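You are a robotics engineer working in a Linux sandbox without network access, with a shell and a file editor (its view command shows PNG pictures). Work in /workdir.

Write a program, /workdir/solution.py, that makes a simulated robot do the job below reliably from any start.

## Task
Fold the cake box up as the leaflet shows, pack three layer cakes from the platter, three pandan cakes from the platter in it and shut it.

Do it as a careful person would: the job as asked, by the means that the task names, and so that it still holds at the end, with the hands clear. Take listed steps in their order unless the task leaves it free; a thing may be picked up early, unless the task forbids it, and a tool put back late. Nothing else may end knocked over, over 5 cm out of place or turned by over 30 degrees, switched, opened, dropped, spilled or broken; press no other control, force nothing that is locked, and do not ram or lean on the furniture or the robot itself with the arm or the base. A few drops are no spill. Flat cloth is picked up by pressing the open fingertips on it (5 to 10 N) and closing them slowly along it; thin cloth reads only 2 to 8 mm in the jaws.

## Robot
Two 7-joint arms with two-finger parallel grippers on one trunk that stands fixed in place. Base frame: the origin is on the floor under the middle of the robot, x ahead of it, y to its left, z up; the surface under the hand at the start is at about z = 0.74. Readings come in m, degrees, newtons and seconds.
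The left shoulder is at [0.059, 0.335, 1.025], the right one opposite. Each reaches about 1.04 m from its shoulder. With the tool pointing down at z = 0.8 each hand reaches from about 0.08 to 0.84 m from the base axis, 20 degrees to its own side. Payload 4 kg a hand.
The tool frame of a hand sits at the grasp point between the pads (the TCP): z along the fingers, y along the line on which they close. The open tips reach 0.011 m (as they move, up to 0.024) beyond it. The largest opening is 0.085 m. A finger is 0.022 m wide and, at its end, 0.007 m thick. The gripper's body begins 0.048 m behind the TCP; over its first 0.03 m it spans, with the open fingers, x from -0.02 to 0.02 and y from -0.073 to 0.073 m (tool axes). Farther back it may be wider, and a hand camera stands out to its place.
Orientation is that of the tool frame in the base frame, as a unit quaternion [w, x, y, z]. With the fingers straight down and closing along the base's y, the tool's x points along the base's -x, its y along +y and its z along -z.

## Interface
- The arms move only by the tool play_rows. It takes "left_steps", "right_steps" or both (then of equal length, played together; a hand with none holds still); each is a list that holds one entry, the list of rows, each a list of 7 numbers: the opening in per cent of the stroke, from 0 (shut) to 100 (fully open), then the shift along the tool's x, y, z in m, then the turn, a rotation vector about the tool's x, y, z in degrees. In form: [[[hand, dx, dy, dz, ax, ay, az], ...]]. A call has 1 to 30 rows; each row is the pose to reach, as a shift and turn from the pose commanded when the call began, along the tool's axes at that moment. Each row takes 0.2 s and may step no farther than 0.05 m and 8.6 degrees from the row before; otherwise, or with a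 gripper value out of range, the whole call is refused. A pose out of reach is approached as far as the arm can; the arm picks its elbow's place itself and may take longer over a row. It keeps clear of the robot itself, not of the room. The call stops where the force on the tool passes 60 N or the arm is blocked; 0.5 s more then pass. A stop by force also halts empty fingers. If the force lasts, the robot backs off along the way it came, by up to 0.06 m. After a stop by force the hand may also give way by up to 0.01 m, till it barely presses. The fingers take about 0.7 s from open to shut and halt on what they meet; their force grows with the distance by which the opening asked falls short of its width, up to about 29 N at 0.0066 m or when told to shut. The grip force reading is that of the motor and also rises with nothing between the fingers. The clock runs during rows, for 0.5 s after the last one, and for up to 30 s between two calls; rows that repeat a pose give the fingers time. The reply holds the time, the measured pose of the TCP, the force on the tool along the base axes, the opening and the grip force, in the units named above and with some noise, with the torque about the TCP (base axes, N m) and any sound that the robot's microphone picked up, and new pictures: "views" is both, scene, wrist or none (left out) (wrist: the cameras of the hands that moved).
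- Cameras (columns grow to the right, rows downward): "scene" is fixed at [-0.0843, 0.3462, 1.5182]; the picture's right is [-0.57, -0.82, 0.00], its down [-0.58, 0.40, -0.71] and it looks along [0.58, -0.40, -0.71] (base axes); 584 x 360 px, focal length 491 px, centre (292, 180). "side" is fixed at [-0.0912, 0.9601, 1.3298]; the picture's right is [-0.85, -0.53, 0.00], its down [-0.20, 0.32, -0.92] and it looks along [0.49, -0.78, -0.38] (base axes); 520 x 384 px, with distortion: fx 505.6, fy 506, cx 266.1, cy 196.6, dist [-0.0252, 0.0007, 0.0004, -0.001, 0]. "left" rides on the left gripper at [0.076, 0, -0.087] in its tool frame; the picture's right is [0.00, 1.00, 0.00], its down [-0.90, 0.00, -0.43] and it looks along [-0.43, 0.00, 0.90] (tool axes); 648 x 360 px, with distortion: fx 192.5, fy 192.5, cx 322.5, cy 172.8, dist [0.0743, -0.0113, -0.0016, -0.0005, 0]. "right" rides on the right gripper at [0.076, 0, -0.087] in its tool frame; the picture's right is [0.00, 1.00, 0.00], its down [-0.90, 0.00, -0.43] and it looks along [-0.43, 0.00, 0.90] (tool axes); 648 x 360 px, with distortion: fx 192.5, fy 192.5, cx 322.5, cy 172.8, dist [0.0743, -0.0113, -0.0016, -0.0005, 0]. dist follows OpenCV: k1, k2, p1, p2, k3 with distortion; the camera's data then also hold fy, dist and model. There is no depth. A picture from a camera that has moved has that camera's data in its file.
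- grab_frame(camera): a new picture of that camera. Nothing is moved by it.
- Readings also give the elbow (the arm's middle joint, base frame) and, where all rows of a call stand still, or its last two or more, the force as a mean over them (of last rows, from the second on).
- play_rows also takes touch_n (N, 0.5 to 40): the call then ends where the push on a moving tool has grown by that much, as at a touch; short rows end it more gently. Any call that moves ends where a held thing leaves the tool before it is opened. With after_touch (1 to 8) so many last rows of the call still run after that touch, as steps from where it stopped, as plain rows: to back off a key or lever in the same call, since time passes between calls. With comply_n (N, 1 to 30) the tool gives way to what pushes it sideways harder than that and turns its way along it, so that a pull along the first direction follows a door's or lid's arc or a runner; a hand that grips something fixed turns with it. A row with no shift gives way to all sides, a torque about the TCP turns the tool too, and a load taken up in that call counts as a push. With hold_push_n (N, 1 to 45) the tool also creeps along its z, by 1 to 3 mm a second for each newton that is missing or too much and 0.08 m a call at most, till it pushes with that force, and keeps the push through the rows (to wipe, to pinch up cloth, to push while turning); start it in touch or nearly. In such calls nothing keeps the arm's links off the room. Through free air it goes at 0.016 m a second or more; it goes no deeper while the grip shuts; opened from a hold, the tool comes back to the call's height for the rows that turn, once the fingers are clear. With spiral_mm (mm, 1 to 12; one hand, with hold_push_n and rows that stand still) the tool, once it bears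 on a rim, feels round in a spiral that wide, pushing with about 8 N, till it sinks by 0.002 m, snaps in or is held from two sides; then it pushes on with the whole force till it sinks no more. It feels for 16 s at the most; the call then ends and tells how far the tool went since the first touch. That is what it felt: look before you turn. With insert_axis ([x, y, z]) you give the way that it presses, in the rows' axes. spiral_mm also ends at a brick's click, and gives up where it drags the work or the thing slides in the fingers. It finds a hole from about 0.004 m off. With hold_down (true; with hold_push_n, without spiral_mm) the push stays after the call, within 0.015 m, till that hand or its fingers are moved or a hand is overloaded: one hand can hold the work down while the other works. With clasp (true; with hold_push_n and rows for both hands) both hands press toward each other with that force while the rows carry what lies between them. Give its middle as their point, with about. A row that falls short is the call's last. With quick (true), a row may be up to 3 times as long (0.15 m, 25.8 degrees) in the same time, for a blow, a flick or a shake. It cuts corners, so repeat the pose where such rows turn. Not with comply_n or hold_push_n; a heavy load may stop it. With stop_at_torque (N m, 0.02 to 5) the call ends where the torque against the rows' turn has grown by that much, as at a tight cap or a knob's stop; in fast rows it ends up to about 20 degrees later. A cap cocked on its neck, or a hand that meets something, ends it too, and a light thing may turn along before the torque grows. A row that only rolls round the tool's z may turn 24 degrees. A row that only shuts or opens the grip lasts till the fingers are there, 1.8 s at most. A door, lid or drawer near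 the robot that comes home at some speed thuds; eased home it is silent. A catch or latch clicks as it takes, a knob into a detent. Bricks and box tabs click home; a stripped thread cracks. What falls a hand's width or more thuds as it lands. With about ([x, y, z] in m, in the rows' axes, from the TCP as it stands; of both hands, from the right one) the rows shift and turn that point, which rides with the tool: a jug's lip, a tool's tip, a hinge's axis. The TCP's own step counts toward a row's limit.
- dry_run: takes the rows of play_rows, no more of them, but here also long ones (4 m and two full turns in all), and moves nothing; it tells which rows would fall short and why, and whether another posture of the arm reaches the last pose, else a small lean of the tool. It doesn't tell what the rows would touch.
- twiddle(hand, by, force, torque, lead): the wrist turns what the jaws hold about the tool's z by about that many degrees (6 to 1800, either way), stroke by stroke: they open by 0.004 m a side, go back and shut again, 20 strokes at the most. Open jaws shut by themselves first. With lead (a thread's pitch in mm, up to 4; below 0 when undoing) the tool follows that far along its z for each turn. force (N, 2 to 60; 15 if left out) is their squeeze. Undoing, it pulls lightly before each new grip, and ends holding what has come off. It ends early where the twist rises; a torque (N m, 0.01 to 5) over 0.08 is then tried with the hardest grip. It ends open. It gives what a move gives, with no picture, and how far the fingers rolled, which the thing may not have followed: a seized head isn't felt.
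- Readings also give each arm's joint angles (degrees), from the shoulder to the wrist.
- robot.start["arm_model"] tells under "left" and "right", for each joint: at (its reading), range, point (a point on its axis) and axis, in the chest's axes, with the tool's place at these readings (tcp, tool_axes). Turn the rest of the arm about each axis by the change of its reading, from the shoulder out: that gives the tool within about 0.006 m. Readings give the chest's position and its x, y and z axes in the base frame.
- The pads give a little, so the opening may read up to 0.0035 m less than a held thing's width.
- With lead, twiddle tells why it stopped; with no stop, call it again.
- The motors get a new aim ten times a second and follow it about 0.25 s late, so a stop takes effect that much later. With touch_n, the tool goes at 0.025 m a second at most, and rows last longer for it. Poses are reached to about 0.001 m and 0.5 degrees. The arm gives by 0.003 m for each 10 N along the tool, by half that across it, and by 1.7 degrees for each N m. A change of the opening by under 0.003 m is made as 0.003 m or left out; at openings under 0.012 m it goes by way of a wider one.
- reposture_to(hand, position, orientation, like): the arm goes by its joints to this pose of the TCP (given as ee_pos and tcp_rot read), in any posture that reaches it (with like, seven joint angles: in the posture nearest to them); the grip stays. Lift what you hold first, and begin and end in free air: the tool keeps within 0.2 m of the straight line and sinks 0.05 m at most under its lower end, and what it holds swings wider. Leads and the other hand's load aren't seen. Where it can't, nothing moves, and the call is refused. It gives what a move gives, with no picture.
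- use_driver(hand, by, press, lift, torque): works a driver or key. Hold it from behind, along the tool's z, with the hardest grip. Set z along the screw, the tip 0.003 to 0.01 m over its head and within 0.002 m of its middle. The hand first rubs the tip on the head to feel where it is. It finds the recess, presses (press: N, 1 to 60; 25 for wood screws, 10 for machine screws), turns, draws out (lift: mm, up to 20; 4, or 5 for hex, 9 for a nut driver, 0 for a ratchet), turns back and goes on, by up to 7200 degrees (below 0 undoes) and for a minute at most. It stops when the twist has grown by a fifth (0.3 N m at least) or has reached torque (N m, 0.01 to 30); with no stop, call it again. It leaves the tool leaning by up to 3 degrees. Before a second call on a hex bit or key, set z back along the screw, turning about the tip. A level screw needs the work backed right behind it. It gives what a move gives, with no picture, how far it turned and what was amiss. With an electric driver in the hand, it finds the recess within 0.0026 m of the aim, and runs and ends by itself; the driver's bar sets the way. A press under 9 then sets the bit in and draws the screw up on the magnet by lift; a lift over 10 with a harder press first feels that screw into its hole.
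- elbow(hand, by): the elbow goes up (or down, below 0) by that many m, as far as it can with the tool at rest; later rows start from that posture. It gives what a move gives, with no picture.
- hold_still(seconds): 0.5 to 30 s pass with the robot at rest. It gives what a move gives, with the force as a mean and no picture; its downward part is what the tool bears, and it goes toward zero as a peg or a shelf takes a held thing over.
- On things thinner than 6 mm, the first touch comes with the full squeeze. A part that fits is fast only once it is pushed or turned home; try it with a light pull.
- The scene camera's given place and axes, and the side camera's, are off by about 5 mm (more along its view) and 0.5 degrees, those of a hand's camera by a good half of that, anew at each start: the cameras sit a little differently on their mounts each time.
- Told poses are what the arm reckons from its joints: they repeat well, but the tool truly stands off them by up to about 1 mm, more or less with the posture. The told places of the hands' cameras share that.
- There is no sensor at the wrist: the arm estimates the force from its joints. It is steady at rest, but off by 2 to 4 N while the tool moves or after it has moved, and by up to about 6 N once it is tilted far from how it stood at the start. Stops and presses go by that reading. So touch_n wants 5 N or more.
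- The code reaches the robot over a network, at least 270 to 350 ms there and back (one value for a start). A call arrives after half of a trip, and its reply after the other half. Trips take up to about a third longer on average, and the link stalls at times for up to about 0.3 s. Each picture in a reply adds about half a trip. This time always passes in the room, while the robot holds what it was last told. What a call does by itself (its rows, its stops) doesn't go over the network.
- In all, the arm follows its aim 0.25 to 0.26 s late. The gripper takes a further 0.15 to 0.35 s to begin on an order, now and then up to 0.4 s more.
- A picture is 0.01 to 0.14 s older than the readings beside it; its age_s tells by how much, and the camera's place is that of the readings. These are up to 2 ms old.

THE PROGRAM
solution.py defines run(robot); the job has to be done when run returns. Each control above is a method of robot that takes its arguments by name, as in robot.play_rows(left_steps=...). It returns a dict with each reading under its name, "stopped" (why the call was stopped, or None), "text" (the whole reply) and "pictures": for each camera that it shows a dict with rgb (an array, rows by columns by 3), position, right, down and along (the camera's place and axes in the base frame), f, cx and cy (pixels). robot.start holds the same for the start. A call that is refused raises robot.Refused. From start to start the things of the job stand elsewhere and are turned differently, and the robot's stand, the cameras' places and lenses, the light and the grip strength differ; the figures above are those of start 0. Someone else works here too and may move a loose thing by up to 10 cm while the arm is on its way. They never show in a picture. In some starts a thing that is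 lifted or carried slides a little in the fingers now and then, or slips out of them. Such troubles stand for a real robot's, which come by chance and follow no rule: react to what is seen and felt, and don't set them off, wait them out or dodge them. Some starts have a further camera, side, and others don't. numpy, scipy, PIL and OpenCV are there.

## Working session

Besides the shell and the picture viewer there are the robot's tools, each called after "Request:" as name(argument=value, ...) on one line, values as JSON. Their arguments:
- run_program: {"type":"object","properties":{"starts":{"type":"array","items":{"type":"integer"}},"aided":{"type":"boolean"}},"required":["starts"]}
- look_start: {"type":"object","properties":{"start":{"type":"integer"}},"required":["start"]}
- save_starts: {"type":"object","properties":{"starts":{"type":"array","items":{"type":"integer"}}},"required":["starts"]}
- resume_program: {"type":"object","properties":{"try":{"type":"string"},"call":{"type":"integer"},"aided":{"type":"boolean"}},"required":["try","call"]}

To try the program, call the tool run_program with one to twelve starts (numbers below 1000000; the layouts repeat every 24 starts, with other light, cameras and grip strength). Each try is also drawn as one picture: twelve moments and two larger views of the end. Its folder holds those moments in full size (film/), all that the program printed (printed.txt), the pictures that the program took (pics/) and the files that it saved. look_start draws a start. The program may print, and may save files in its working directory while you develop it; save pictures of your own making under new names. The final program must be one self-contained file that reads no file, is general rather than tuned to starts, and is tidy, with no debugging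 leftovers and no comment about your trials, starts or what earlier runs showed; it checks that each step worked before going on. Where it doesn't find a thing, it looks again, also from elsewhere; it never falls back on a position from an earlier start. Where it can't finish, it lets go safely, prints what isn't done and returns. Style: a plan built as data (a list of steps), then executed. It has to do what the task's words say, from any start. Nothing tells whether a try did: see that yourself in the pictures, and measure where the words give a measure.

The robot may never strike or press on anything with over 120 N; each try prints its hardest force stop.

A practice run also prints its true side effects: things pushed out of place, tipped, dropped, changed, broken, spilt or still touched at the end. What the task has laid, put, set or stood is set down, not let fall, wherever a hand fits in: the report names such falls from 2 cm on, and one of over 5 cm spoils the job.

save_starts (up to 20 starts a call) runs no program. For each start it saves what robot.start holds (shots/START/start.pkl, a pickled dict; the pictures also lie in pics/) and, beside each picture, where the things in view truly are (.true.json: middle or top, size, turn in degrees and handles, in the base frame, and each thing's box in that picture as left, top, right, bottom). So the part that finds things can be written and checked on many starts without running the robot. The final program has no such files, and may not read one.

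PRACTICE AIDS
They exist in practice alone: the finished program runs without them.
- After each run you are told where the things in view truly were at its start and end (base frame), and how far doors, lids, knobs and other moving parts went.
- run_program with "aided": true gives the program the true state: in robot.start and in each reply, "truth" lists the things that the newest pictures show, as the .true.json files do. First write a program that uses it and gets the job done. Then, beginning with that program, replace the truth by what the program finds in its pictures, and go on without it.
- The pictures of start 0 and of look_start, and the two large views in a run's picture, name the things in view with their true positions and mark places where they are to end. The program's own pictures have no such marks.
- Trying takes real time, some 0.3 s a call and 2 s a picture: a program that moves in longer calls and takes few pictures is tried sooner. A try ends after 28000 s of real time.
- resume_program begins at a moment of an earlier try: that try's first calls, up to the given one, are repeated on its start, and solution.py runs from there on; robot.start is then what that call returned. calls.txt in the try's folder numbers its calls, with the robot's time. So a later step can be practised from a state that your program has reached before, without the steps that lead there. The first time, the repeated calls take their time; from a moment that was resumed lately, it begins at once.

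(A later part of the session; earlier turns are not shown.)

View /tmp/m.png

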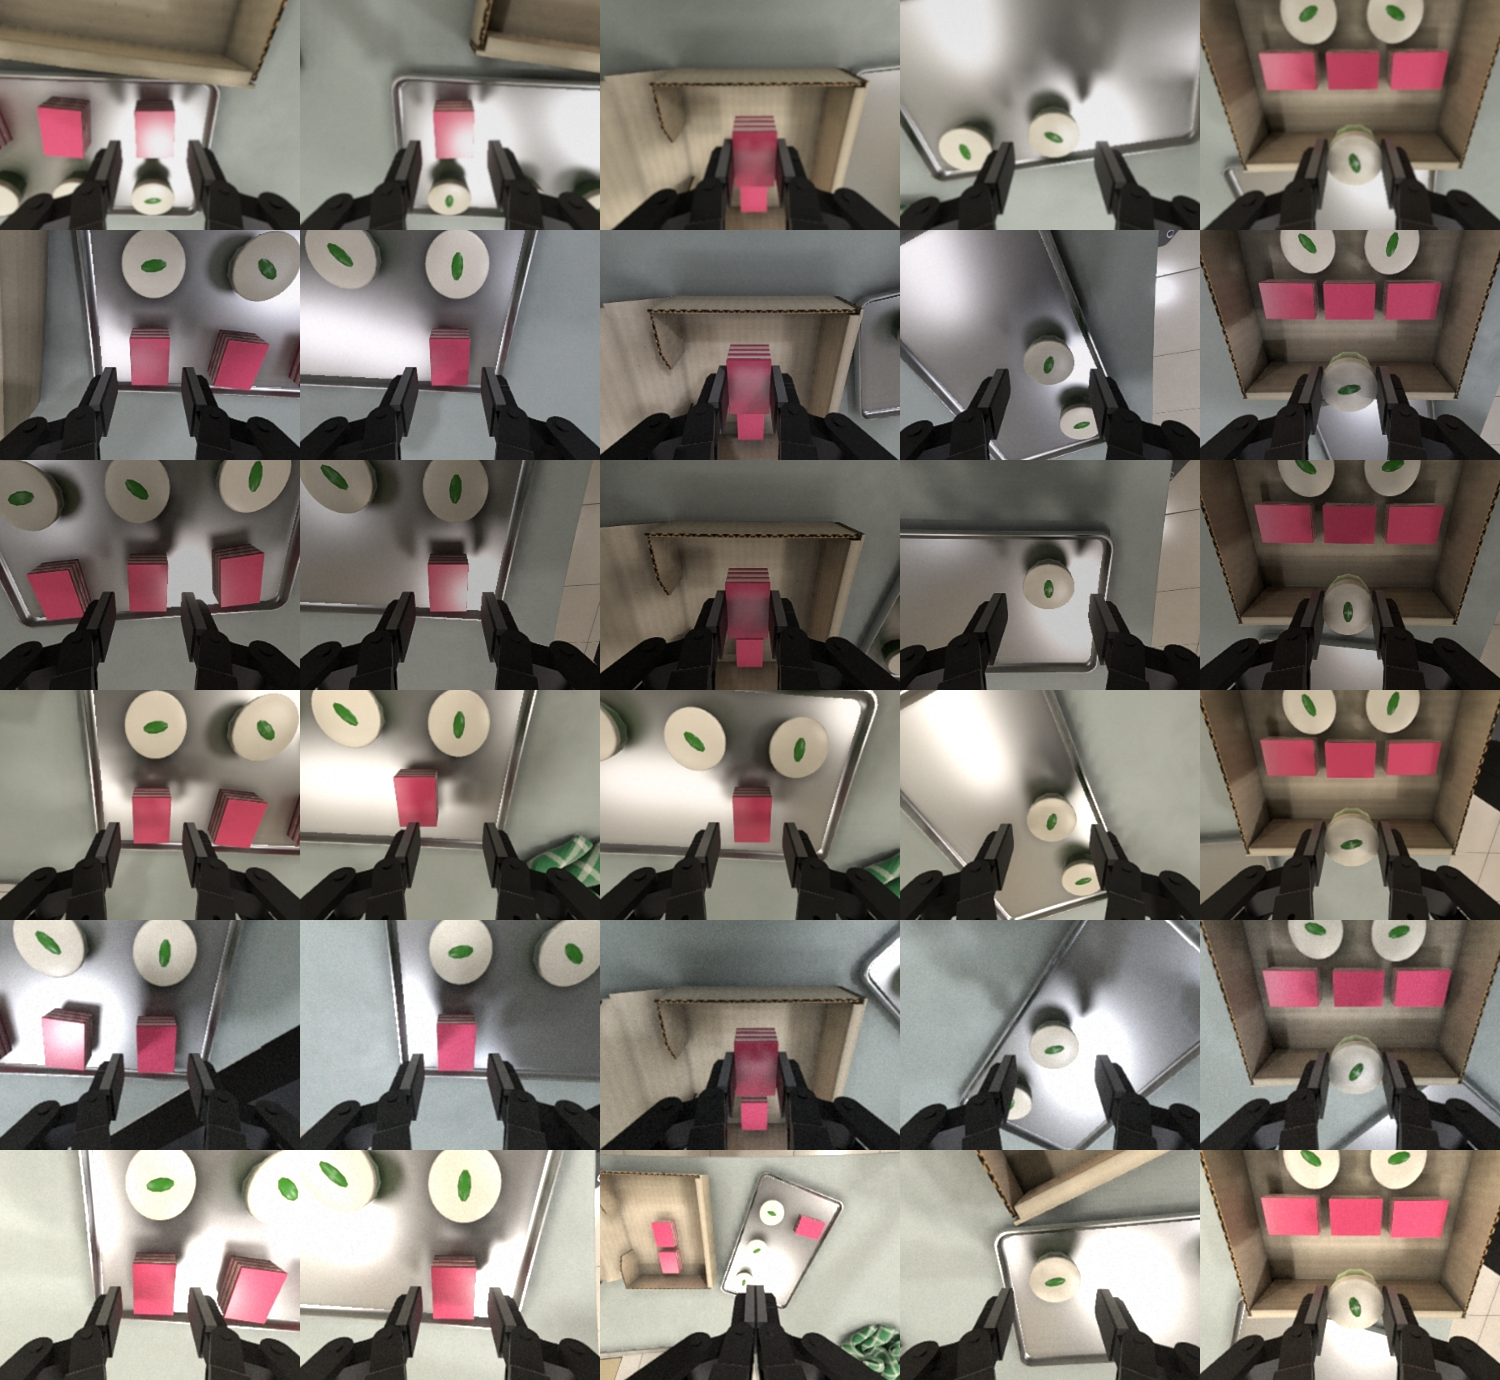

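```bash
cd /workdir; ls; ls src runs | head -150; wc -l src/*.py; cat mk.sh
```

```text
e1.py
e_sq.py
fit.py
geo.py
kin.py
lay.py
ld.py
lg.sh
lib0.py
lib1.py
lib1_048.py
mk.sh
mock.py
mock2.py
pics
rect.py
runs
shots
sm.py
solution.py
src
src_056
src_064
st.py
st_038.py
st_043.py
st_048.py
start0
v
runs:
003_start0
004_start0
005_start0
006_start0
007_start0
008_start0
009_start0
010_start0
011_start0
012_start0
013_start0
014_start0
015_start0
016_start0
017_start0
018_start0
019_start0
020_start0
021_start0
022_start0
023_start0
024_start0
025_start0
026_start0
027_start0
028_start0
029_start0
030_start0
031_start0
032_start0
033_start0
034_start0
035_start0
036_start0
037_start0
038_start0
039_start0
040_start0
041_start0
042_start0
043_start0
044_start0
045_start0
046_start0
047_start0
048_start0
049_start0
050_start0
051_start0
052_start0
053_start0
054_start0
055_start0
055_start21
055_start8
056_start12
056_start17
056_start18
056_start2
056_start21
056_start3
056_start5
056_start8
057_start1
057_start12
057_start13
057_start14
057_start19
057_start2
057_start21
057_start3
057_start4
057_start7
058_start1
058_start21
059_start1
059_start21
059_start3
059_start4
060_start1
060_start3
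061_start1
061_start21
061_start3
061_start4
062_start1
062_start4
063_start1
063_start12
063_start21
063_start4
064_start1
064_start12
064_start21
064_start4
064_start7

src:
a_base.py
b_truth.py
c_steps.py
d_plan.py
z_dev.py
  303 src/a_base.py
   35 src/b_truth.py
  406 src/c_steps.py
  219 src/d_plan.py
   56 src/z_dev.py
 1019 total
#!/bin/bash
# usage: mk.sh eyes FROM UPTO
cd /workdir; cat src/a_base.py src/b_$1.py src/c_steps.py src/d_plan.py src/z_dev.py > solution.py; echo "FROM='$2'; UPTO='$3'" >> solution.py
```

```bash
cd /workdir; cat src/a_base.py
```

```text
"""Fold the cake box, pack three layer cakes and three pandan cakes into it and shut it.

Poses on the box are given in its own frame, in mm: the origin lies on the table under the middle of
the floor, x points to the right side wall, y to the lid and z up.
"""
import re
from collections import namedtuple
from contextlib import suppress
from functools import partial

import cv2
import numpy as np
from scipy.spatial.transform import Rotation

HANDS = ('left', 'right')
TABLE = 0.74
STROKE = 85.0


class Trouble(Exception):
    """A step could not be carried through."""


# ---------------------------------------------------------------- geometry

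def cos(degrees):
    return np.cos(np.radians(degrees))


def sin(degrees):
    return np.sin(np.radians(degrees))


def wrap(degrees, period=360):
    return (degrees + period / 2) % period - period / 2


def unit(v):
    v = np.asarray(v, float)
    return v / np.linalg.norm(v)


def turn(axis, degrees):
    return Rotation.from_rotvec(unit(axis) * degrees, degrees=True).as_matrix()


def tool_axes(lean, cam):
    """Tool pointing down, its body leaning by (x, y) degrees and its camera on the side cam."""
    z = -unit([*np.tan(np.radians(lean)), 1])
    x = np.array([*cam, 0.0])
    x = unit(x - z * (x @ z))
    return np.stack([x, np.cross(z, x), z], 1)


def tip_reach(width):
    """How far the fingertips reach beyond the TCP (m) at this opening (mm)."""
    return np.sqrt(0.05715 ** 2 - (width / 2000 - 0.0049) ** 2) - 0.0326 + 0.0006 * width / STROKE


Pose = namedtuple('Pose', 'p R width push', defaults=(None,))
Cake = namedtuple('Cake', 'kind at foot')


class Frame:
    """A place and heading on the table."""

    def __init__(self, x, y, yaw):
        self.x, self.y, self.yaw = x, y, yaw
        self.origin = np.array([x, y, TABLE])
        self.R = turn((0, 0, 1), yaw)

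    def point(self, mm):
        return self.origin + np.asarray(mm, float) @ self.R.T / 1000

    def local(self, point):
        return (np.asarray(point) - self.origin) @ self.R * 1000

    def off(self, other):
        """Distance (mm) and turn (degrees) to another frame."""
        return np.linalg.norm(self.origin - other.origin) * 1000, abs(wrap(self.yaw - other.yaw))

    def pose(self, point, lean=(0, 0), cam=(1, 0), width=0, spot=(0, 0), push=None):
        """Pose that puts the spot (tool x, y) of the fingertips on point and pushes there (N)."""
        R = self.R @ tool_axes(lean, cam)
        p = self.point(point) - R @ [spot[0] / 1000, spot[1] / 1000, tip_reach(width)]
        return Pose(p, R, width, None if push is None else self.R @ np.asarray(push, float))

    def poke(self, point, toward, lean, cam, push=None):
        """Pose that puts the corner of the shut fingers that is foremost along toward on point."""
        corners = np.array([(a * u, b * v, w) for u, v, w in ((11, 7, 0), (8, 13.5, -5.5))
                            for a in (1, -1) for b in (1, -1)]) @ tool_axes(lean, cam).T
        reach = corners @ np.asarray(toward, float)
        corner = corners[reach > reach.max() - 0.3].mean(0)
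        return self.pose(np.asarray(point) - corner, lean, cam, push=push)


def raised(pose, mm):
    return Pose(pose.p + [0, 0, mm / 1000], pose.R, pose.width)


# ---------------------------------------------------------------- arms

JOINT_STIFFNESS = np.array([940.0] * 4 + [350.0] * 3)
GREATEST_OFFSET, GREATEST_HOLD_OFFSET = 0.028, 0.034
TWIST_MIDDLE = {'left': -90, 'right': 60}
EASY_POSTURE = {'left': [0, 22, -28, 84, 10, 78, 150], 'right': [-8, 22, -35, 84, 12, 80, 148]}
SHOULDER = {'left': np.array([0.059, 0.335, 1.025]), 'right': np.array([0.059, -0.335, 1.025])}


def stretch(hand, pose):
    """Distance from the shoulder to the wrist; the arm spans 0.26 to 0.72 m."""
    return np.linalg.norm(pose.p - 0.31 * pose.R[:, 2] - SHOULDER[hand])


def within_reach(hand, pose):
    """The pose, drawn toward the shoulder if the arm would be at full stretch."""
    inward = unit((SHOULDER[hand] - pose.p) * (1, 1, 0))
    while stretch(hand, pose) > 0.69:
        pose = pose._replace(p=pose.p + 0.005 * inward)
    return pose


def swing_twist(hand, R):
    """An orientation as its lean and its turn about the vertical, within the wrist's range."""
    axis = np.cross([0, 0, 1], -R[:, 2])
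    size = np.linalg.norm(axis)
    swing = axis / max(size, 1e-9) * np.degrees(np.arctan2(size, -R[2, 2]))
    x = Rotation.from_rotvec(-swing, degrees=True).apply(R[:, 0])
    twist = np.degrees(np.arctan2(x[1], x[0]))
    return np.array([swing[0], swing[1], TWIST_MIDDLE[hand] + wrap(twist - TWIST_MIDDLE[hand])])


def from_swing_twist(a):
    swing = Rotation.from_rotvec([a[0], a[1], 0], degrees=True).as_matrix()
    return swing @ turn((0, 0, 1), a[2]) @ np.diag([1.0, -1, -1])


def hand_balls(pose):
    """Balls (centres, radii) that cover a gripper, its camera and the wrist."""
    half, tip = pose.width / 2, tip_reach(pose.width) * 1000
    balls = [(0, 0, -85, 38), (0, 0, -125, 42), (0, 0, -170, 47), (0, 0, -220, 47), (0, 0, -270, 50),
             (0, 0, -310, 60), (-46, 0, -88, 24), (78, 0, -95, 27)]
    for s in (1, -1):
        balls += [(0, s * (half + 5), tip - 9, 11), (0, s * (half + 5), tip - 27, 11),
                  (0, s * (half + 18), tip - 48, 17), (0, s * (50 + half / 5), -62, 17)]
    balls = np.array(balls) / 1000
    return pose.p + balls[:, :3] @ pose.R.T, balls[:, 3]


def hand_gap(left, right):
    (a, ra), (b, rb) = hand_balls(left), hand_balls(right)
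    return (np.linalg.norm(a[:, None] - b[None], axis=2) - ra[:, None] - rb[None]).min()


class Arms:
    """Moves the hands through poses in the base frame."""

    def __init__(self, robot):
        self.robot = robot
        self.reply = robot.start
        self.model = robot.start['arm_model']
        self.aim = {h: self.measured(h) for h in HANDS}
        self.clicks = 0

    def measured(self, hand):
        w, x, y, z = self.reply[hand + '_tcp_rot']
        return Pose(np.array(self.reply[hand + '_ee_pos'], float), Rotation.from_quat([x, y, z, w]).as_matrix(),
                    min(self.reply[hand + '_width'] * 1000, STROKE))

    def tip(self, hand):
        pose = self.measured(hand)
        return pose.p + pose.R[:, 2] * tip_reach(pose.width)

    def force(self, hand):
        return np.array(self.reply[hand + '_wrist_force'], float)

    def give(self, hand, force, R):
        """Shift and turn by which the arm yields when its fingertips exert this force."""
        model = self.model[hand]
        change = np.radians(np.array(self.reply[hand + '_joint angles']) - model['at'])
        Q, t, points, axes = np.eye(3), np.zeros(3), [], []
        for axis, point, angle in zip(np.array(model['axis']), np.array(model['point']), change):
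            points.append(Q @ point + t)
            axes.append(Q @ axis)
            step = Rotation.from_rotvec(axis * angle).as_matrix()
            t, Q = t + Q @ (point - step @ point), Q @ step
        J = np.vstack([np.cross(axes, Q @ model['tcp'] + t - np.array(points)).T, np.array(axes).T])
        yielded = J @ (J.T @ np.r_[force, np.cross(R[:, 2] * 0.02, force)] / JOINT_STIFFNESS)
        yielded[:3] += R[:, 2] * (R[:, 2] @ force) * 0.0003
        return yielded

    def command(self, hand, pose):
        """The pose to ask for, so that the arm stands at pose while it exerts pose.push."""
        if pose.push is None:
            return pose
        d = self.give(hand, pose.push, pose.R)
        d *= min(1, GREATEST_OFFSET / max(np.linalg.norm(d[:3]), 1e-9))
        return Pose(pose.p + d[:3], Rotation.from_rotvec(d[3:]).as_matrix() @ pose.R, pose.width)

    def path(self, ways, step, spin):
        """Both hands' poses row by row, along their lists of waypoints."""
        at, rows = dict(self.aim), []
        for k in range(max(map(len, ways.values()))):
            to = {h: way[min(k, len(way) - 1)] for h, way in ways.items()}
            ends = {h: (swing_twist(h, at[h].R), swing_twist(h, to[h].R)) for h in to}
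            count = max(max(np.linalg.norm(to[h].p - at[h].p) * 1000 / step,
                            (np.linalg.norm((b - a)[:2]) + abs(b - a)[2]) / spin) for h, (a, b) in ends.items())
            count = max(1, int(np.ceil(count - 1e-6)))
            for s in np.arange(1, count + 1) / count:
                rows.append({**at, **{h: Pose(at[h].p + (to[h].p - at[h].p) * s, from_swing_twist(a + (b - a) * s),
                                              to[h].width) for h, (a, b) in ends.items()}})
            at.update(to)
        return rows

    def rows(self, hand, poses):
        aim = self.aim[hand]
        return [[[float(v) for v in (pose.width / STROKE * 100, *(aim.R.T @ (pose.p - aim.p)),
                                     *Rotation.from_matrix(aim.R.T @ pose.R).as_rotvec(degrees=True))]
                 for pose in poses]]

    def go(self, step=45, spin=8, feel=False, **ways):
        """Move one hand or both through waypoints, by at most step (mm) and spin (degrees) a row.

        With feel, the move is one that should meet nothing, and it ends at a touch.
        """
        ways = {h: [self.command(h, w) for w in (way if isinstance(way, list) else [way])] for h, way in ways.items()}
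        rows = self.path(ways, step, spin)
        if min(hand_gap(**row) for row in rows) < min(0, hand_gap(**self.aim)) - 0.010:
            raise Trouble('the hands would touch')
        while rows:
            count = 1
            while count < min(30, len(rows)) and all(np.trace(self.aim[h].R.T @ rows[count][h].R) > -0.7 for h in ways):
                count += 1
            steps = {h + '_steps': self.rows(h, [row[h] for row in rows[:count]]) for h in ways}
            self.reply = self.robot.play_rows(**steps, **({'touch_n': 12} if feel else {}))
            self.clicks += str(self.reply.get('heard')).count('click')
            self.aim.update(rows[count - 1])
            why = self.reply['stopped']
            if why:
                self.settle(*HANDS)
                if 'left the tool' not in why:
                    raise Trouble(why)
                row = re.search(r'row (\d+)', why)
                rest = rows[(int(row.group(1)) if row else count) - 1:]
                rows, count = self.path({h: [r[h] for r in rest] for h in HANDS}, step, spin), 0
                ways = dict.fromkeys(HANDS)
            rows = rows[count:]
        for h in ways:
            short = re.search(h + r' hand out of reach.*short by ([\d.]+) m', self.reply['text'])
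            if short and float(short.group(1)) > 0.012 or \
                    np.linalg.norm(self.measured(h).p - self.aim[h].p) > GREATEST_OFFSET + 0.008:
                self.settle(h)
                raise Trouble(f'the {h} hand fell short')

    def travel(self, **goals):
        """Go through free air, one hand after the other where they would come close otherwise."""
        routes = [{h: [goal] for h, goal in goals.items()}]
        routes += [{h: [goal if h == first else self.aim[h], goal] for h, goal in goals.items()} for first in goals]
        gaps = [min(min(hand_gap(**row) for row in self.path(route, 45, 8)), 0.02) for route in routes]
        self.go(**routes[int(np.argmax(gaps))])

    def bear(self, hand, force, rise=0, keep=False):
        """Push with force under the robot's own force control, rising by so many mm meanwhile."""
        aim = self.aim[hand]
        shift = self.give(hand, force, aim.R)[:3]
        share = min(1, GREATEST_HOLD_OFFSET / np.linalg.norm(shift))
        force, shift = force * share, shift * share
        poses = [aim] * 7 + [raised(aim, mm) for mm in np.arange(2, rise + 1, 2)]
        self.reply = self.robot.play_rows(**{hand + '_steps': self.rows(hand, poses)}, hold_down=keep,
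                                          hold_push_n=float(force @ unit(shift)),
                                          insert_axis=[float(v) for v in aim.R.T @ unit(shift)])
        self.aim[hand] = aim._replace(p=self.measured(hand).p + shift)
        if self.reply['stopped']:
            self.settle(hand)
            raise Trouble(self.reply['stopped'])

    def settle(self, *hands):
        """Take the poses in which unloaded hands stand as their aims."""
        for hand in hands:
            self.aim[hand] = self.measured(hand)._replace(width=self.aim[hand].width)

    def astray(self, hand):
        aim, pose = self.aim[hand], self.measured(hand)
        return np.linalg.norm(pose.p - aim.p) > 0.0025 or np.trace(aim.R.T @ pose.R) < 1 + 2 * cos(0.9)

    def grip(self, hand):
        return self.reply[hand + '_gripper_force']

    def unwind(self, hand, pose):
        """Go to a pose in free air, in the posture from which the arm reaches all of the work."""
        x, y, z, w = Rotation.from_matrix(pose.R).as_quat()
        try:
            self.reply = self.robot.reposture_to(hand=hand, position=[float(v) for v in pose.p],
                                                 orientation=[float(v) for v in (w, x, y, z)], like=EASY_POSTURE[hand])
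        except self.robot.Refused as refusal:
            raise Trouble(str(refusal))
        self.aim[hand] = self.measured(hand)

    def tidy_elbows(self):
        """Raise an elbow that has swung out toward the room."""
        for hand in HANDS:
            if abs(self.reply[hand + '_elbow'][1]) > 0.5 and self.reply[hand + '_elbow'][2] < 1.36:
                self.reply = self.robot.elbow(hand=hand, by=0.3)
```

```bash
cd /workdir; cat src/c_steps.py
```

```text
# ---------------------------------------------------------------- working on the box

FLAT_PLACE = (0.435, -0.16)
NEAR_WING_X, LID_WORK_X = 0.478, 0.44
CARRYING_HEIGHT = 74
LIGHT_GRIP, JAW_GRID = {'layer': 28.6, 'pandan': 37.9}, 1.15
CAKE_SIZE = {'layer': (42, 30), 'pandan': (40, 40)}

Seat = namedtuple('Seat', 'kind x y turn')
SEATS = [Seat('layer', -52, 2, 0), Seat('layer', 0, 2, 0), Seat('layer', 52, 2, 0),
         Seat('pandan', -31, 44, 90), Seat('pandan', 31, 44, 90), Seat('pandan', 0, -39, 90)]

Edge = namedtuple('Edge', 'panel hinge out length hand cam force hold fold_hold fold_to')
RIGHT_SIDE = Edge('right side', (91.5, -20), (1, 0), 49, 'left', (1, 0), 19, (0, -20), (-40, -20), 165)
LEFT_SIDE = Edge('left side', (-91.5, -20), (-1, 0), 49, 'right', (-1, 0), 19, (5, -20), (45, -20), 165)
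INNER_WALL = Edge('inner wall', (0, -129), (0, -1), 49, 'left', (0, 1), 15, (0, 15), None, None)
FRONT_WALL = Edge('front wall', (0, -76.5), (0, -1), 57.5, 'left', (0, 1), 18, (0, 15), None, None)
RIGHT_WING = Edge('right wing', (87.3, 201), (1, 0), 41.2, 'right', (-1, 0), 18, (-22, 182), (-66, 168), 172)
LEFT_WING = Edge('left wing', (-87.3, 201), (-1, 0), 41.2, 'right', (-1, 0), 18, (12, 182), (50, 172), 172)
FLAP = Edge('flap', (0, 268), (0, 1), 39, 'right', (0, 1), 23, (0, 160), (0, 155), 130)


def other(hand):
    return HANDS[1 - HANDS.index(hand)]


def holding(box, hand, at, z=3, force=0, along=(0, 0), lean=28):
    """Shut fingers that press the card on the table, the hand leaning toward its own arm."""
    end = 1 if hand == 'right' else -1
    short = max(0, stretch(hand, box.pose((*at, 3), (0, end * lean))) - 0.705) * 1000
    tilt = np.clip((short - 24) / 3, 0, 16), end * (lean + min(short / 4, 6))
    return box.poke((*at, z), (0, 0, -1), tilt, (0, 1), (*along, -force))


def pinching(box, z, width, x=0):
    """The left hand astride the finished front wall."""
    return box.pose((x, -73, z), (x / 4, 0), (1, 0), width)


def slide_blank(job, attempt):
    """Drag the flat blank under both hands to where both arms can work on it."""
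    arms, goal = job.arms, job.flat_place()
    flat = job.angles['front wall'] + job.angles['inner wall'] < 12

    def fingers(box, z, force=0):
        return dict(left=box.pose((0, -105, z), (0, -12), (1, 0), push=(0, 0, -force)) if flat
                    else floor_hold(box, 'left', z + 4, force),
                    right=box.pose((0, 160, z), (0, 12), (-1, 0), push=(0, 0, -force)))
    box = job.approach(lambda box: fingers(box, 65))
    arms.go(feel=True, **fingers(box, 10))
    arms.go(step=4, **fingers(box, 4, 10))
    arms.go(step=20, spin=4, **fingers(goal, 4, 10))
    arms.go(**fingers(goal, 30))
    job.box = goal


def edge_pose(box, edge, reach, z, force=0, down=0, lean=0):
    """The flank of the open fingers at reach from a panel's crease, pushing toward it."""
    out = np.array(edge.out, float)
    return box.pose((*(edge.hinge + out * reach), z), out * lean, edge.cam, 38, (-11 * np.sign(out @ edge.cam), 0),
                    (*(-out * force), -down))


def edge_arc(box, edge, angle, force, below):
    """The same, on the free edge of a panel that stands at angle."""
    return edge_pose(box, edge, edge.length * cos(angle) - force / 20, edge.length * sin(angle) - below, force)


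def raise_edge(edge, job, attempt):
    """Start the fold of a flat panel: one hand holds the blank, the other pushes the cut edge up."""
    arms, hand, holder = job.arms, edge.hand, other(edge.hand)
    length, force = edge.length, edge.force + 3 * attempt
    box = job.approach(lambda box: {hand: edge_pose(box, edge, length + 8, 65), holder: holding(box, holder, edge.hold, 65)})
    arms.go(feel=True, **{hand: edge_pose(box, edge, length + 8, 10), holder: holding(box, holder, edge.hold, 10)})
    arms.go(step=4, **{hand: edge_pose(box, edge, length + 8, -1), holder: holding(box, holder, edge.hold)})
    grip = arms.tip(holder)
    arms.go(step=5, **{holder: holding(box, holder, edge.hold, force=20)})
    try:
        arms.bear(holder, np.array([0, 0, -42.0]), keep=True)
    except Trouble:
        arms.go(step=5, **{holder: holding(box, holder, edge.hold, force=42)})

    def moved():
        return Frame(*(box.origin + arms.tip(holder) - grip)[:2], box.yaw)
    arms.go(step=4, **{hand: [edge_pose(moved(), edge, length, -1), edge_arc(moved(), edge, 0, force, 1)]})
    arms.bear(hand, box.R @ [*(-force * np.array(edge.out)), 0], rise=18)
    arms.go(step=5, **{hand: [edge_arc(moved(), edge, 15, 4, 1), edge_pose(moved(), edge, length + 10, 10)]})
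    arms.settle(hand)
    at = moved()
    arms.go(step=4, **{hand: [edge_pose(at, edge, length + 10, -1), edge_pose(at, edge, length, -1),
                              edge_arc(at, edge, 8, force - 2, 6), edge_arc(at, edge, 25, force - 2, 6),
                              edge_arc(at, edge, 40, force * 0.6, 7), edge_arc(at, edge, 55, force * 0.45, 8)]})
    arms.go(step=10, **{hand: edge_pose(at, edge, length + 6, 25)})
    job.box = moved()
    arms.go(step=10, **{holder: holding(job.box, holder, edge.hold, 15)})
    arms.settle(holder)


def fold_edge(edge, job, attempt):
    """Fold a raised panel far over, so that it springs back to about a right angle."""
    arms, hand, holder = job.arms, edge.hand, other(edge.hand)
    box = job.approach(lambda box: {hand: edge_pose(box, edge, edge.length + 6, 65),
                                    holder: holding(box, holder, edge.fold_hold, 65)})
    radius = edge.length - 10

    def hold(force=0):
        return holding(box, holder, edge.fold_hold, force=28, along=np.array(edge.out) * force)

    def over(angle, down=0):
        return edge_pose(box, edge, radius * cos(angle) + 1.5 * sin(angle), 1.5 + radius * sin(angle) - 1.5 * cos(angle),
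                         6 * sin(angle), down, np.clip((angle - 90) / 3, 0, 12) * (angle < 145))
    arms.go(feel=True, **{hand: edge_pose(box, edge, edge.length + 6, 10), holder: holding(box, holder, edge.fold_hold, 10)})
    arms.go(step=5, **{hand: edge_arc(box, edge, 20, 0, 10), holder: hold()})
    arms.go(step=6, **{hand: [edge_arc(box, edge, 40, 6, 10), edge_arc(box, edge, 55, 8, 10), edge_arc(box, edge, 75, 6, 10),
                              over(90), over(105), over(118), over(min(edge.fold_to, 135))], holder: hold(3)})
    if edge.fold_to > 135:
        arms.go(step=5, **{hand: [over(150), over(162)] + [over(edge.fold_to, 14)] * 3, holder: hold()})
    arms.go(step=12, **{hand: [over(a) for a in (150, 120, 100) if a < edge.fold_to]
                        + [edge_pose(box, edge, 22, edge.length - 8)]})
    arms.go(step=10, **{holder: holding(box, holder, edge.fold_hold, 10)})


def floor_hold(box, hand, z=7.4, force=0):
    """Both open fingers on the floor, the hand leaning toward its own arm."""
    end = 1 if hand == 'right' else -1
    return box.pose((0, end * 23, z), (0, end * 25), (0, 1), 60, push=(0, 0, -force))


def fold_ear(side, end, job, attempt):
    """Sweep an ear round with one finger, then squeeze it flat against its side wall."""
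    arms, hand = job.arms, 'right' if end > 0 else 'left'
    holder = other(hand)

    def finger(box, x, y, z, width):
        return box.pose((side * (x + width / 2), end * y, z), (-side * np.clip((x - 105) / 5, 0, 7), end * 15), (0, -end), width)

    def sweeping(angle):
        normal = np.array([cos(angle), sin(angle)])
        x, y = np.array([94 - 36 * sin(angle), 73 + 36 * cos(angle)]) + normal * (1.5 + np.abs(normal) @ [6, 10])
        return finger(box, x + 6, y - 4, 20, np.clip(angle * 0.8, 0, 55))
    box = job.approach(lambda box: {hand: finger(box, 143, 78, 68, 0), holder: floor_hold(box, holder, 75)})
    arms.go(feel=True, **{hand: finger(box, 143, 78, 20, 0), holder: floor_hold(box, holder, 15)})
    arms.go(step=4, **{holder: floor_hold(box, holder, force=24)})
    arms.go(step=8, **{hand: [sweeping(a) for a in (-40, -20, 0, 20, 40, 60, 80, 100, 120, 135)]})
    arms.go(step=8, **{hand: [finger(box, 70, 38, 20, 35)] * 2 + [finger(box, 75, 36, 20, 22)] * 2
                       + [finger(box, 80, 36, 20, 13)] * 3})
    arms.go(step=12, **{hand: [finger(box, 72, 36, 20, 24)] * 2 + [finger(box, 60, 36, 20, 36)] * 2
                        + [finger(box, 44, 36, 20, 50)] * 3 + [finger(box, 44, 40, 45, 50), finger(box, 50, 50, 75, 55)]})
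    arms.go(step=8, **{holder: floor_hold(box, holder, 15)})


def roll_front(job, attempt):
    """Crease the wall top by laying the inner wall over flat on the front wall."""
    arms = job.arms

    def behind(box, y, z, force=0):
        return box.poke((55, y, z), (0, 1, 0), (6, -16), (1, 0), (0, force, 0))

    def rolling(angle, radius, force):
        normal = np.array([0, sin(angle), cos(angle)])
        spot = np.array([55, -125.5, 1.5]) + 7 * np.array([0, -cos(angle * 0.4), sin(angle * 0.4)]) \
            + radius * np.array([0, -cos(angle), sin(angle)]) - 1.5 * normal
        return box.poke(spot, normal, (6, -16), (1, 0), normal * force)

    def wall_hold(box, z=3, force=0):
        return holding(box, 'right', (-5, -92), z, force, lean=12)
    box = job.approach(lambda box: dict(left=behind(box, -186, 65), right=wall_hold(box, 65)))
    arms.go(feel=True, left=behind(box, -186, 10), right=wall_hold(box, 10))
    arms.go(step=5, right=wall_hold(box, force=30))
    arms.go(step=6, left=[behind(box, -168, 12, 4), behind(box, -160, 20, 7), rolling(70, 30, 7), rolling(85, 32, 6),
                          rolling(100, 32, 6)])
    arms.go(step=12, left=behind(box, -165, 30))
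    arms.go(step=20, right=[wall_hold(box, 10), wall_hold(box, 60), floor_hold(box, 'right', 60), floor_hold(box, 'right', 15)])
    arms.go(step=5, right=floor_hold(box, 'right', force=30))
    arms.go(step=6, left=[rolling(85, 36, 3), rolling(105, 32, 6), rolling(125, 29, 6), rolling(145, 27, 7),
                          rolling(165, 26, 8)] + [rolling(184, 26, 16)] * 3)
    arms.go(step=12, left=[rolling(150, 30, 0), rolling(110, 34, 0), behind(box, -150, 35)])
    arms.go(step=8, right=floor_hold(box, 'right', 15))


def lock_front(job, attempt):
    """Turn the inner wall down between the jaws and press its tabs into their slots."""
    arms = job.arms

    def jaws(box, y, z, width, lean=0, force=0):
        return box.pose((40, y, z), (12, -lean), (1, 0), width, (0, width / 2), (0, force, 0))

    def top(z, force=0, lean=3):
        return box.pose((-60, -71, z), (-18, lean), (0, 1), push=(0, 0, -force))

    def hold(box, z, force=0):
        return box.pose((-15, 32, z), (-8, 22), (0, 1), push=(0, 0, -force))

    def behind(box, angle, back=0, force=0):
        return jaws(box, -78 - 56 * cos(angle) - back, max(8, 56 * sin(angle) - 8 - max(0, angle - 40) / 2), 85, 0, force)

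    def astride(width):
        return [jaws(box, -73.5 - width / 2, 20, width)] * 4
    start = min(job.angles['front wall'], 60)
    box = job.approach(lambda box: dict(left=raised(behind(box, start, 13), 70), right=hold(box, 70)))
    arms.go(feel=True, left=behind(box, start, 13), right=hold(box, 15))
    arms.go(step=5, right=hold(box, 8, 30))
    arms.go(step=6, left=[behind(box, a, 0, 4) for a in np.linspace(start, 65, 4)]
            + [jaws(box, -88, 38, 75, 10, 3), jaws(box, -79, 41, 72, 28, 4)])
    arms.go(left=[jaws(box, -79, 41, w, 28, 4) for w in (66, 60, 54, 48, 44, 44)])
    arms.go(step=4, spin=4, left=[jaws(box, -79, 38, 42, 14, 4), jaws(box, -79, 34, 40, 0, 4), jaws(box, -79, 29, 35, 0, 4),
                                  jaws(box, -79, 24, 29, 0, 4), jaws(box, -79, 21, 23, 0, 3), jaws(box, -78.5, 20, 18, 0, 2)])
    arms.go(left=[jaws(box, -76, 20, 10)] * 2 + astride(0))
    arms.go(step=25, right=[hold(box, 15), hold(box, 75), top(75), top(64)])
    arms.clicks = 0
    arms.go(step=5, right=top(55, 38))
    for width in (13, 0, 13, 0, 13):
        if arms.clicks < 2 or width:
            arms.go(left=astride(width))
        if arms.clicks >= 2 and width:
            break
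    arms.go(step=5, spin=4, right=[top(56, 5), top(54, 10, 16)] + [top(50, 42, 16)] * 3)
    arms.go(left=astride(36))
    arms.go(step=10, right=top(65, 0, 16))


def slide_tray(x, job, attempt):
    """Carry the tray along the table by its front wall, to x and up to the platter."""
    arms, goal = job.arms, job.tray_place(x)
    box = job.approach(lambda box: dict(left=pinching(box, 70, 45)))
    job.pinch(pinching(box, 22, 45))
    arms.go(step=15, spin=3, left=pinching(goal, 22, 0))
    arms.go(left=[pinching(goal, 22, 36)] * 4)
    job.box = goal


def lid_point(wall, lid, along, flap=0, down=0):
    """A point (y, z) on the outside of the lid or its flap, and the outward normal there."""
    slope = wall + lid
    normal = np.array([sin(slope + flap), -cos(slope + flap)])
    point = np.array([76.5 + 48.8 * cos(wall) + along * cos(slope) + down * cos(slope + flap),
                      1.5 + 48.8 * sin(wall) + along * sin(slope) + down * sin(slope + flap)])
    return point + 1.5 * normal, normal


def lift_lid(job, attempt):
    """Tip the tray so that a finger gets under the lid, and fold the back wall up."""
    arms = job.arms

    def tipped(angle, width=0):
        pose, Q, pivot = pinching(box, 22, width, 30), turn(box.R[:, 0], angle), box.point((0, -78, 0))
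        return Pose(pivot + Q @ (pose.p - pivot), Q @ pose.R, width)

    def under(box, wall, lid, lean, force=0, back=0):
        end, normal = lid_point(wall, lid, 144.2)
        way = np.array([sin(lean), cos(lean)] if wall + lid + lean < 90 else [cos(wall + lid), sin(wall + lid)])
        y, z = end - 16 * way
        return box.pose((-30, y + back, z), (0, lean), (0, 1), 0, (-11, 0), (0, *(-force * normal)))
    box = job.approach(lambda box: dict(left=pinching(box, 70, 45, 30), right=raised(under(box, 11, 0, 35, back=40), 50)))
    job.pinch(pinching(box, 22, 45, 30))
    arms.go(spin=3, left=tipped(14), right=under(box, 11, 0, 35, back=40))
    arms.go(step=15, right=under(box, 11, 0, 35))
    arms.go(spin=3, left=tipped(0))
    arms.go(step=15, right=[under(box, *a, 1.5) for a in ((20, 2, 35), (30, 4, 35), (42, 6, 35), (55, 8, 35), (68, 10, 28),
                                                          (80, 12, 20), (90, 14, 14))])
    arms.go(step=20, right=[under(box, *a) for a in ((75, 10, 20), (60, 8, 25), (45, 5, 25), (30, 0, 25))]
            + [under(box, 30, 0, 20, back=45), raised(under(box, 30, 0, 10, back=45), 110)])
    arms.go(left=[pinching(box, 22, 36, 30)] * 4)


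def cake_grip(at, z, width):
    """The left hand over a place, its jaws closing along the place's y."""
    return at.pose((0, 0, z), width=width)


def grip_place(cake, others):
    """The cake's place, turned so that the wrist is at ease and the fingers have room."""
    at, width = cake.at, CAKE_SIZE[cake.kind][1]
    ease = np.degrees(np.arctan2(at.y - SHOULDER['left'][1], at.x - SHOULDER['left'][0])) - 80
    places = [Frame(at.x, at.y, ease + wrap(at.yaw + a - ease, 180)) for a in range(0, 180, 180 if cake.kind == 'layer' else 15)]

    def room(place):
        fingers = place.point([(x, s * (width / 2 + y), 0) for x in (-11, 0, 11) for y in (7, 20) for s in (1, -1)])
        return min(8, np.linalg.norm(fingers[:, None, :2] - others[None, :, :2], axis=2).min() * 1000)
    return max(places, key=lambda place: room(place) - abs(place.yaw - ease) / 100)


def light_opening(arms, pose, nominal):
    """An opening near nominal that the jaws reach in full, found by trying it in free air.

    The jaws halt on a coarse grid, and they squeeze hard if they halt short of the opening asked.
    """
    opening = nominal
    for _ in range(8):
        arms.go(left=[pose, pose._replace(width=opening)])
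        halt = arms.measured('left').width
        if halt < opening - 0.1:
            break
        opening = nominal + wrap(halt + 0.3 - nominal, JAW_GRID)
    arms.go(left=pose)
    return opening


def pack_cake(seat, job, attempt):
    """Take a cake with a light grip and set it down at its seat in the box."""
    arms, width = job.arms, CAKE_SIZE[seat.kind][1]
    cake = job.loose_cake(seat.kind)
    above = cake_grip(grip_place(cake, job.obstacles(cake)), 100, width + 14)
    arms.travel(left=above)
    grip = light_opening(arms, above, LIGHT_GRIP[seat.kind])
    for _ in range(4):
        at = grip_place(cake, job.obstacles(cake))
        arms.travel(left=cake_grip(at, 100, width + 14))
        arms.go(left=cake_grip(at, 62 if job.in_box(cake) else 45, width + 14))
        before, cake = cake, job.cake_near(cake)
        if cake.at.off(before.at)[0] < 8:
            break
    at, z = grip_place(cake, job.obstacles(cake)), cake.foot + 9
    goal = Frame(*job.box.point((seat.x, seat.y, 0))[:2], job.box.yaw + seat.turn)
    arms.go(left=cake_grip(at, 62 if job.in_box(cake) else 45, width + 14))
    arms.go(feel=True, left=cake_grip(at, z, grip)._replace(width=width + 14))
    arms.go(left=cake_grip(at, z, grip))

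    def set_down(place, z):
        arms.go(step=15, left=cake_grip(place, z, grip))
        arms.go(left=cake_grip(place, z, grip)._replace(width=width + 5))
        arms.go(step=20, left=cake_grip(place, CARRYING_HEIGHT, width + 5))
    try:
        arms.go(step=20, left=cake_grip(at, CARRYING_HEIGHT, grip))
        job.check_cake_held()
        arms.go(step=35, left=cake_grip(goal, CARRYING_HEIGHT, grip))
        job.check_box(['left'])
        job.check_cake_held()
    except Trouble:
        arms.go(step=35, left=cake_grip(at, CARRYING_HEIGHT, grip))
        set_down(at, z if job.cake_held() else z + 16)
        raise
    set_down(goal, 12.5)


def backing(box, y, z, lean=40):
    """The left hand's open fingers outside the front wall."""
    return box.pose((0, y, z), (0, -lean), (0, 1), 60, (11, 0))


def pressing(box, slope, lean, width=60, down=2, forward=0):
    """One finger of the right hand on the sloping lid, the other behind the back wall."""
    return box.pose((0, 21, 52 + 55.5 * np.tan(np.radians(slope))), (0, lean), (-1, 0), width, (0, -width / 2),
                    (0, -forward, -down))


def on_lid(box, z, force=0):
    """The left hand's open fingers on the front of the lid."""
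    return box.pose((0, -52, z), (0, -15), (0, 1), 60, (-11, 0), (0, 0, -force))


def swing_lid(job):
    """Swing the lid over until its flap is about to meet the front wall."""
    arms = job.arms

    def swinging(box, wall, lid, along, lean, back=0):
        (y, z), normal = lid_point(wall, lid, along)
        return box.poke((0, y + back, z), (0, *-normal), (0, lean), (-1, 0), (0, *(-1.5 * normal)))

    def behind(box, back, up):
        pose = pressing(box, 25, 40)
        return pose._replace(p=pose.p + box.R @ (0, back, up) / 1000)
    creased = job.angles['lid'] > 25
    box = job.approach(lambda box: dict(
        left=backing(box, -100, 90), right=behind(box, 135, 130) if creased else raised(swinging(box, 30, 0, 134, 25, 45), 110)))
    if creased:
        arms.go(step=25, left=[backing(box, -100, 42), backing(box, -79, 42)], right=behind(box, 135, 5))
        arms.go(step=8, right=[behind(box, 20, 12), behind(box, 3, 12), behind(box, 0, 0)])
        return box
    arms.go(step=25, left=[backing(box, -100, 42), backing(box, -79, 42)],
            right=[swinging(box, 30, 0, 134, 25, 45), swinging(box, 30, 0, 134, 28, 10)])
    arms.go(step=12, right=[swinging(box, *a) for a in ((36, 0, 134, 30), (50, 4, 133, 30), (65, 9, 131, 28), (80, 12, 126, 25),
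                                                        (89, 16, 118, 22), (90, 30, 104, 20), (90, 42, 90, 20),
                                                        (90, 54, 76, 20), (90, 65, 62, 20))])
    arms.go(right=[pressing(box, 25, 20, w) for w in (0, 13, 26, 38, 50, 60, 60)])
    return box


def tuck_lid(job, attempt):
    """The right hand brings the lid down while the left hand tucks the flap in behind the front wall."""
    arms = job.arms
    box = swing_lid(job)

    def tucking(slope, flap, down=26, force=6, out=0):
        point, normal = lid_point(88, 92 - slope, 142.7, flap, down)
        return box.pose((0, *(point + normal * out)), (0, -10), (0, 1), 60, (11, 0), (0, *(-normal * force)))
    arms.go(step=20, right=pressing(box, 25, 35),
            left=[backing(box, -100, 50), backing(box, -100, 95, 25), tucking(25, 75, 26, 0, 15)])
    arms.go(step=5, left=tucking(25, 75, 26, 0))
    course = ((24, 85, 26), (22, 95, 26), (20, 104, 26), (16, 103, 26), (13, 100, 24))
    arms.go(step=4, left=[tucking(*a) for a in course], right=[pressing(box, a[0], 35, down=3, forward=4) for a in course])
    arms.go(step=5, left=backing(box, -90, 62, 10), right=pressing(box, 8, 35, down=4))
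    arms.go(step=4, right=pressing(box, 1, 35, down=6))
    arms.go(step=15, left=[backing(box, -90, 80, 10), on_lid(box, 80), on_lid(box, 64)])
    arms.go(step=4, left=[on_lid(box, 47.5, 3)] * 2)
    arms.go(step=10, right=box.pose((0, 28, 70), (0, 35), (-1, 0), 60, (0, -30)))
    arms.go(step=10, left=on_lid(box, 70))


def press_lid(job, attempt):
    """Press the tucked lid down till it is level with the walls."""
    box = job.approach(lambda box: dict(left=on_lid(box, 110)))
    job.arms.go(step=6, left=[on_lid(box, 47.5 - attempt, 3)] * 3)
    job.arms.go(step=10, left=on_lid(box, 70))
```

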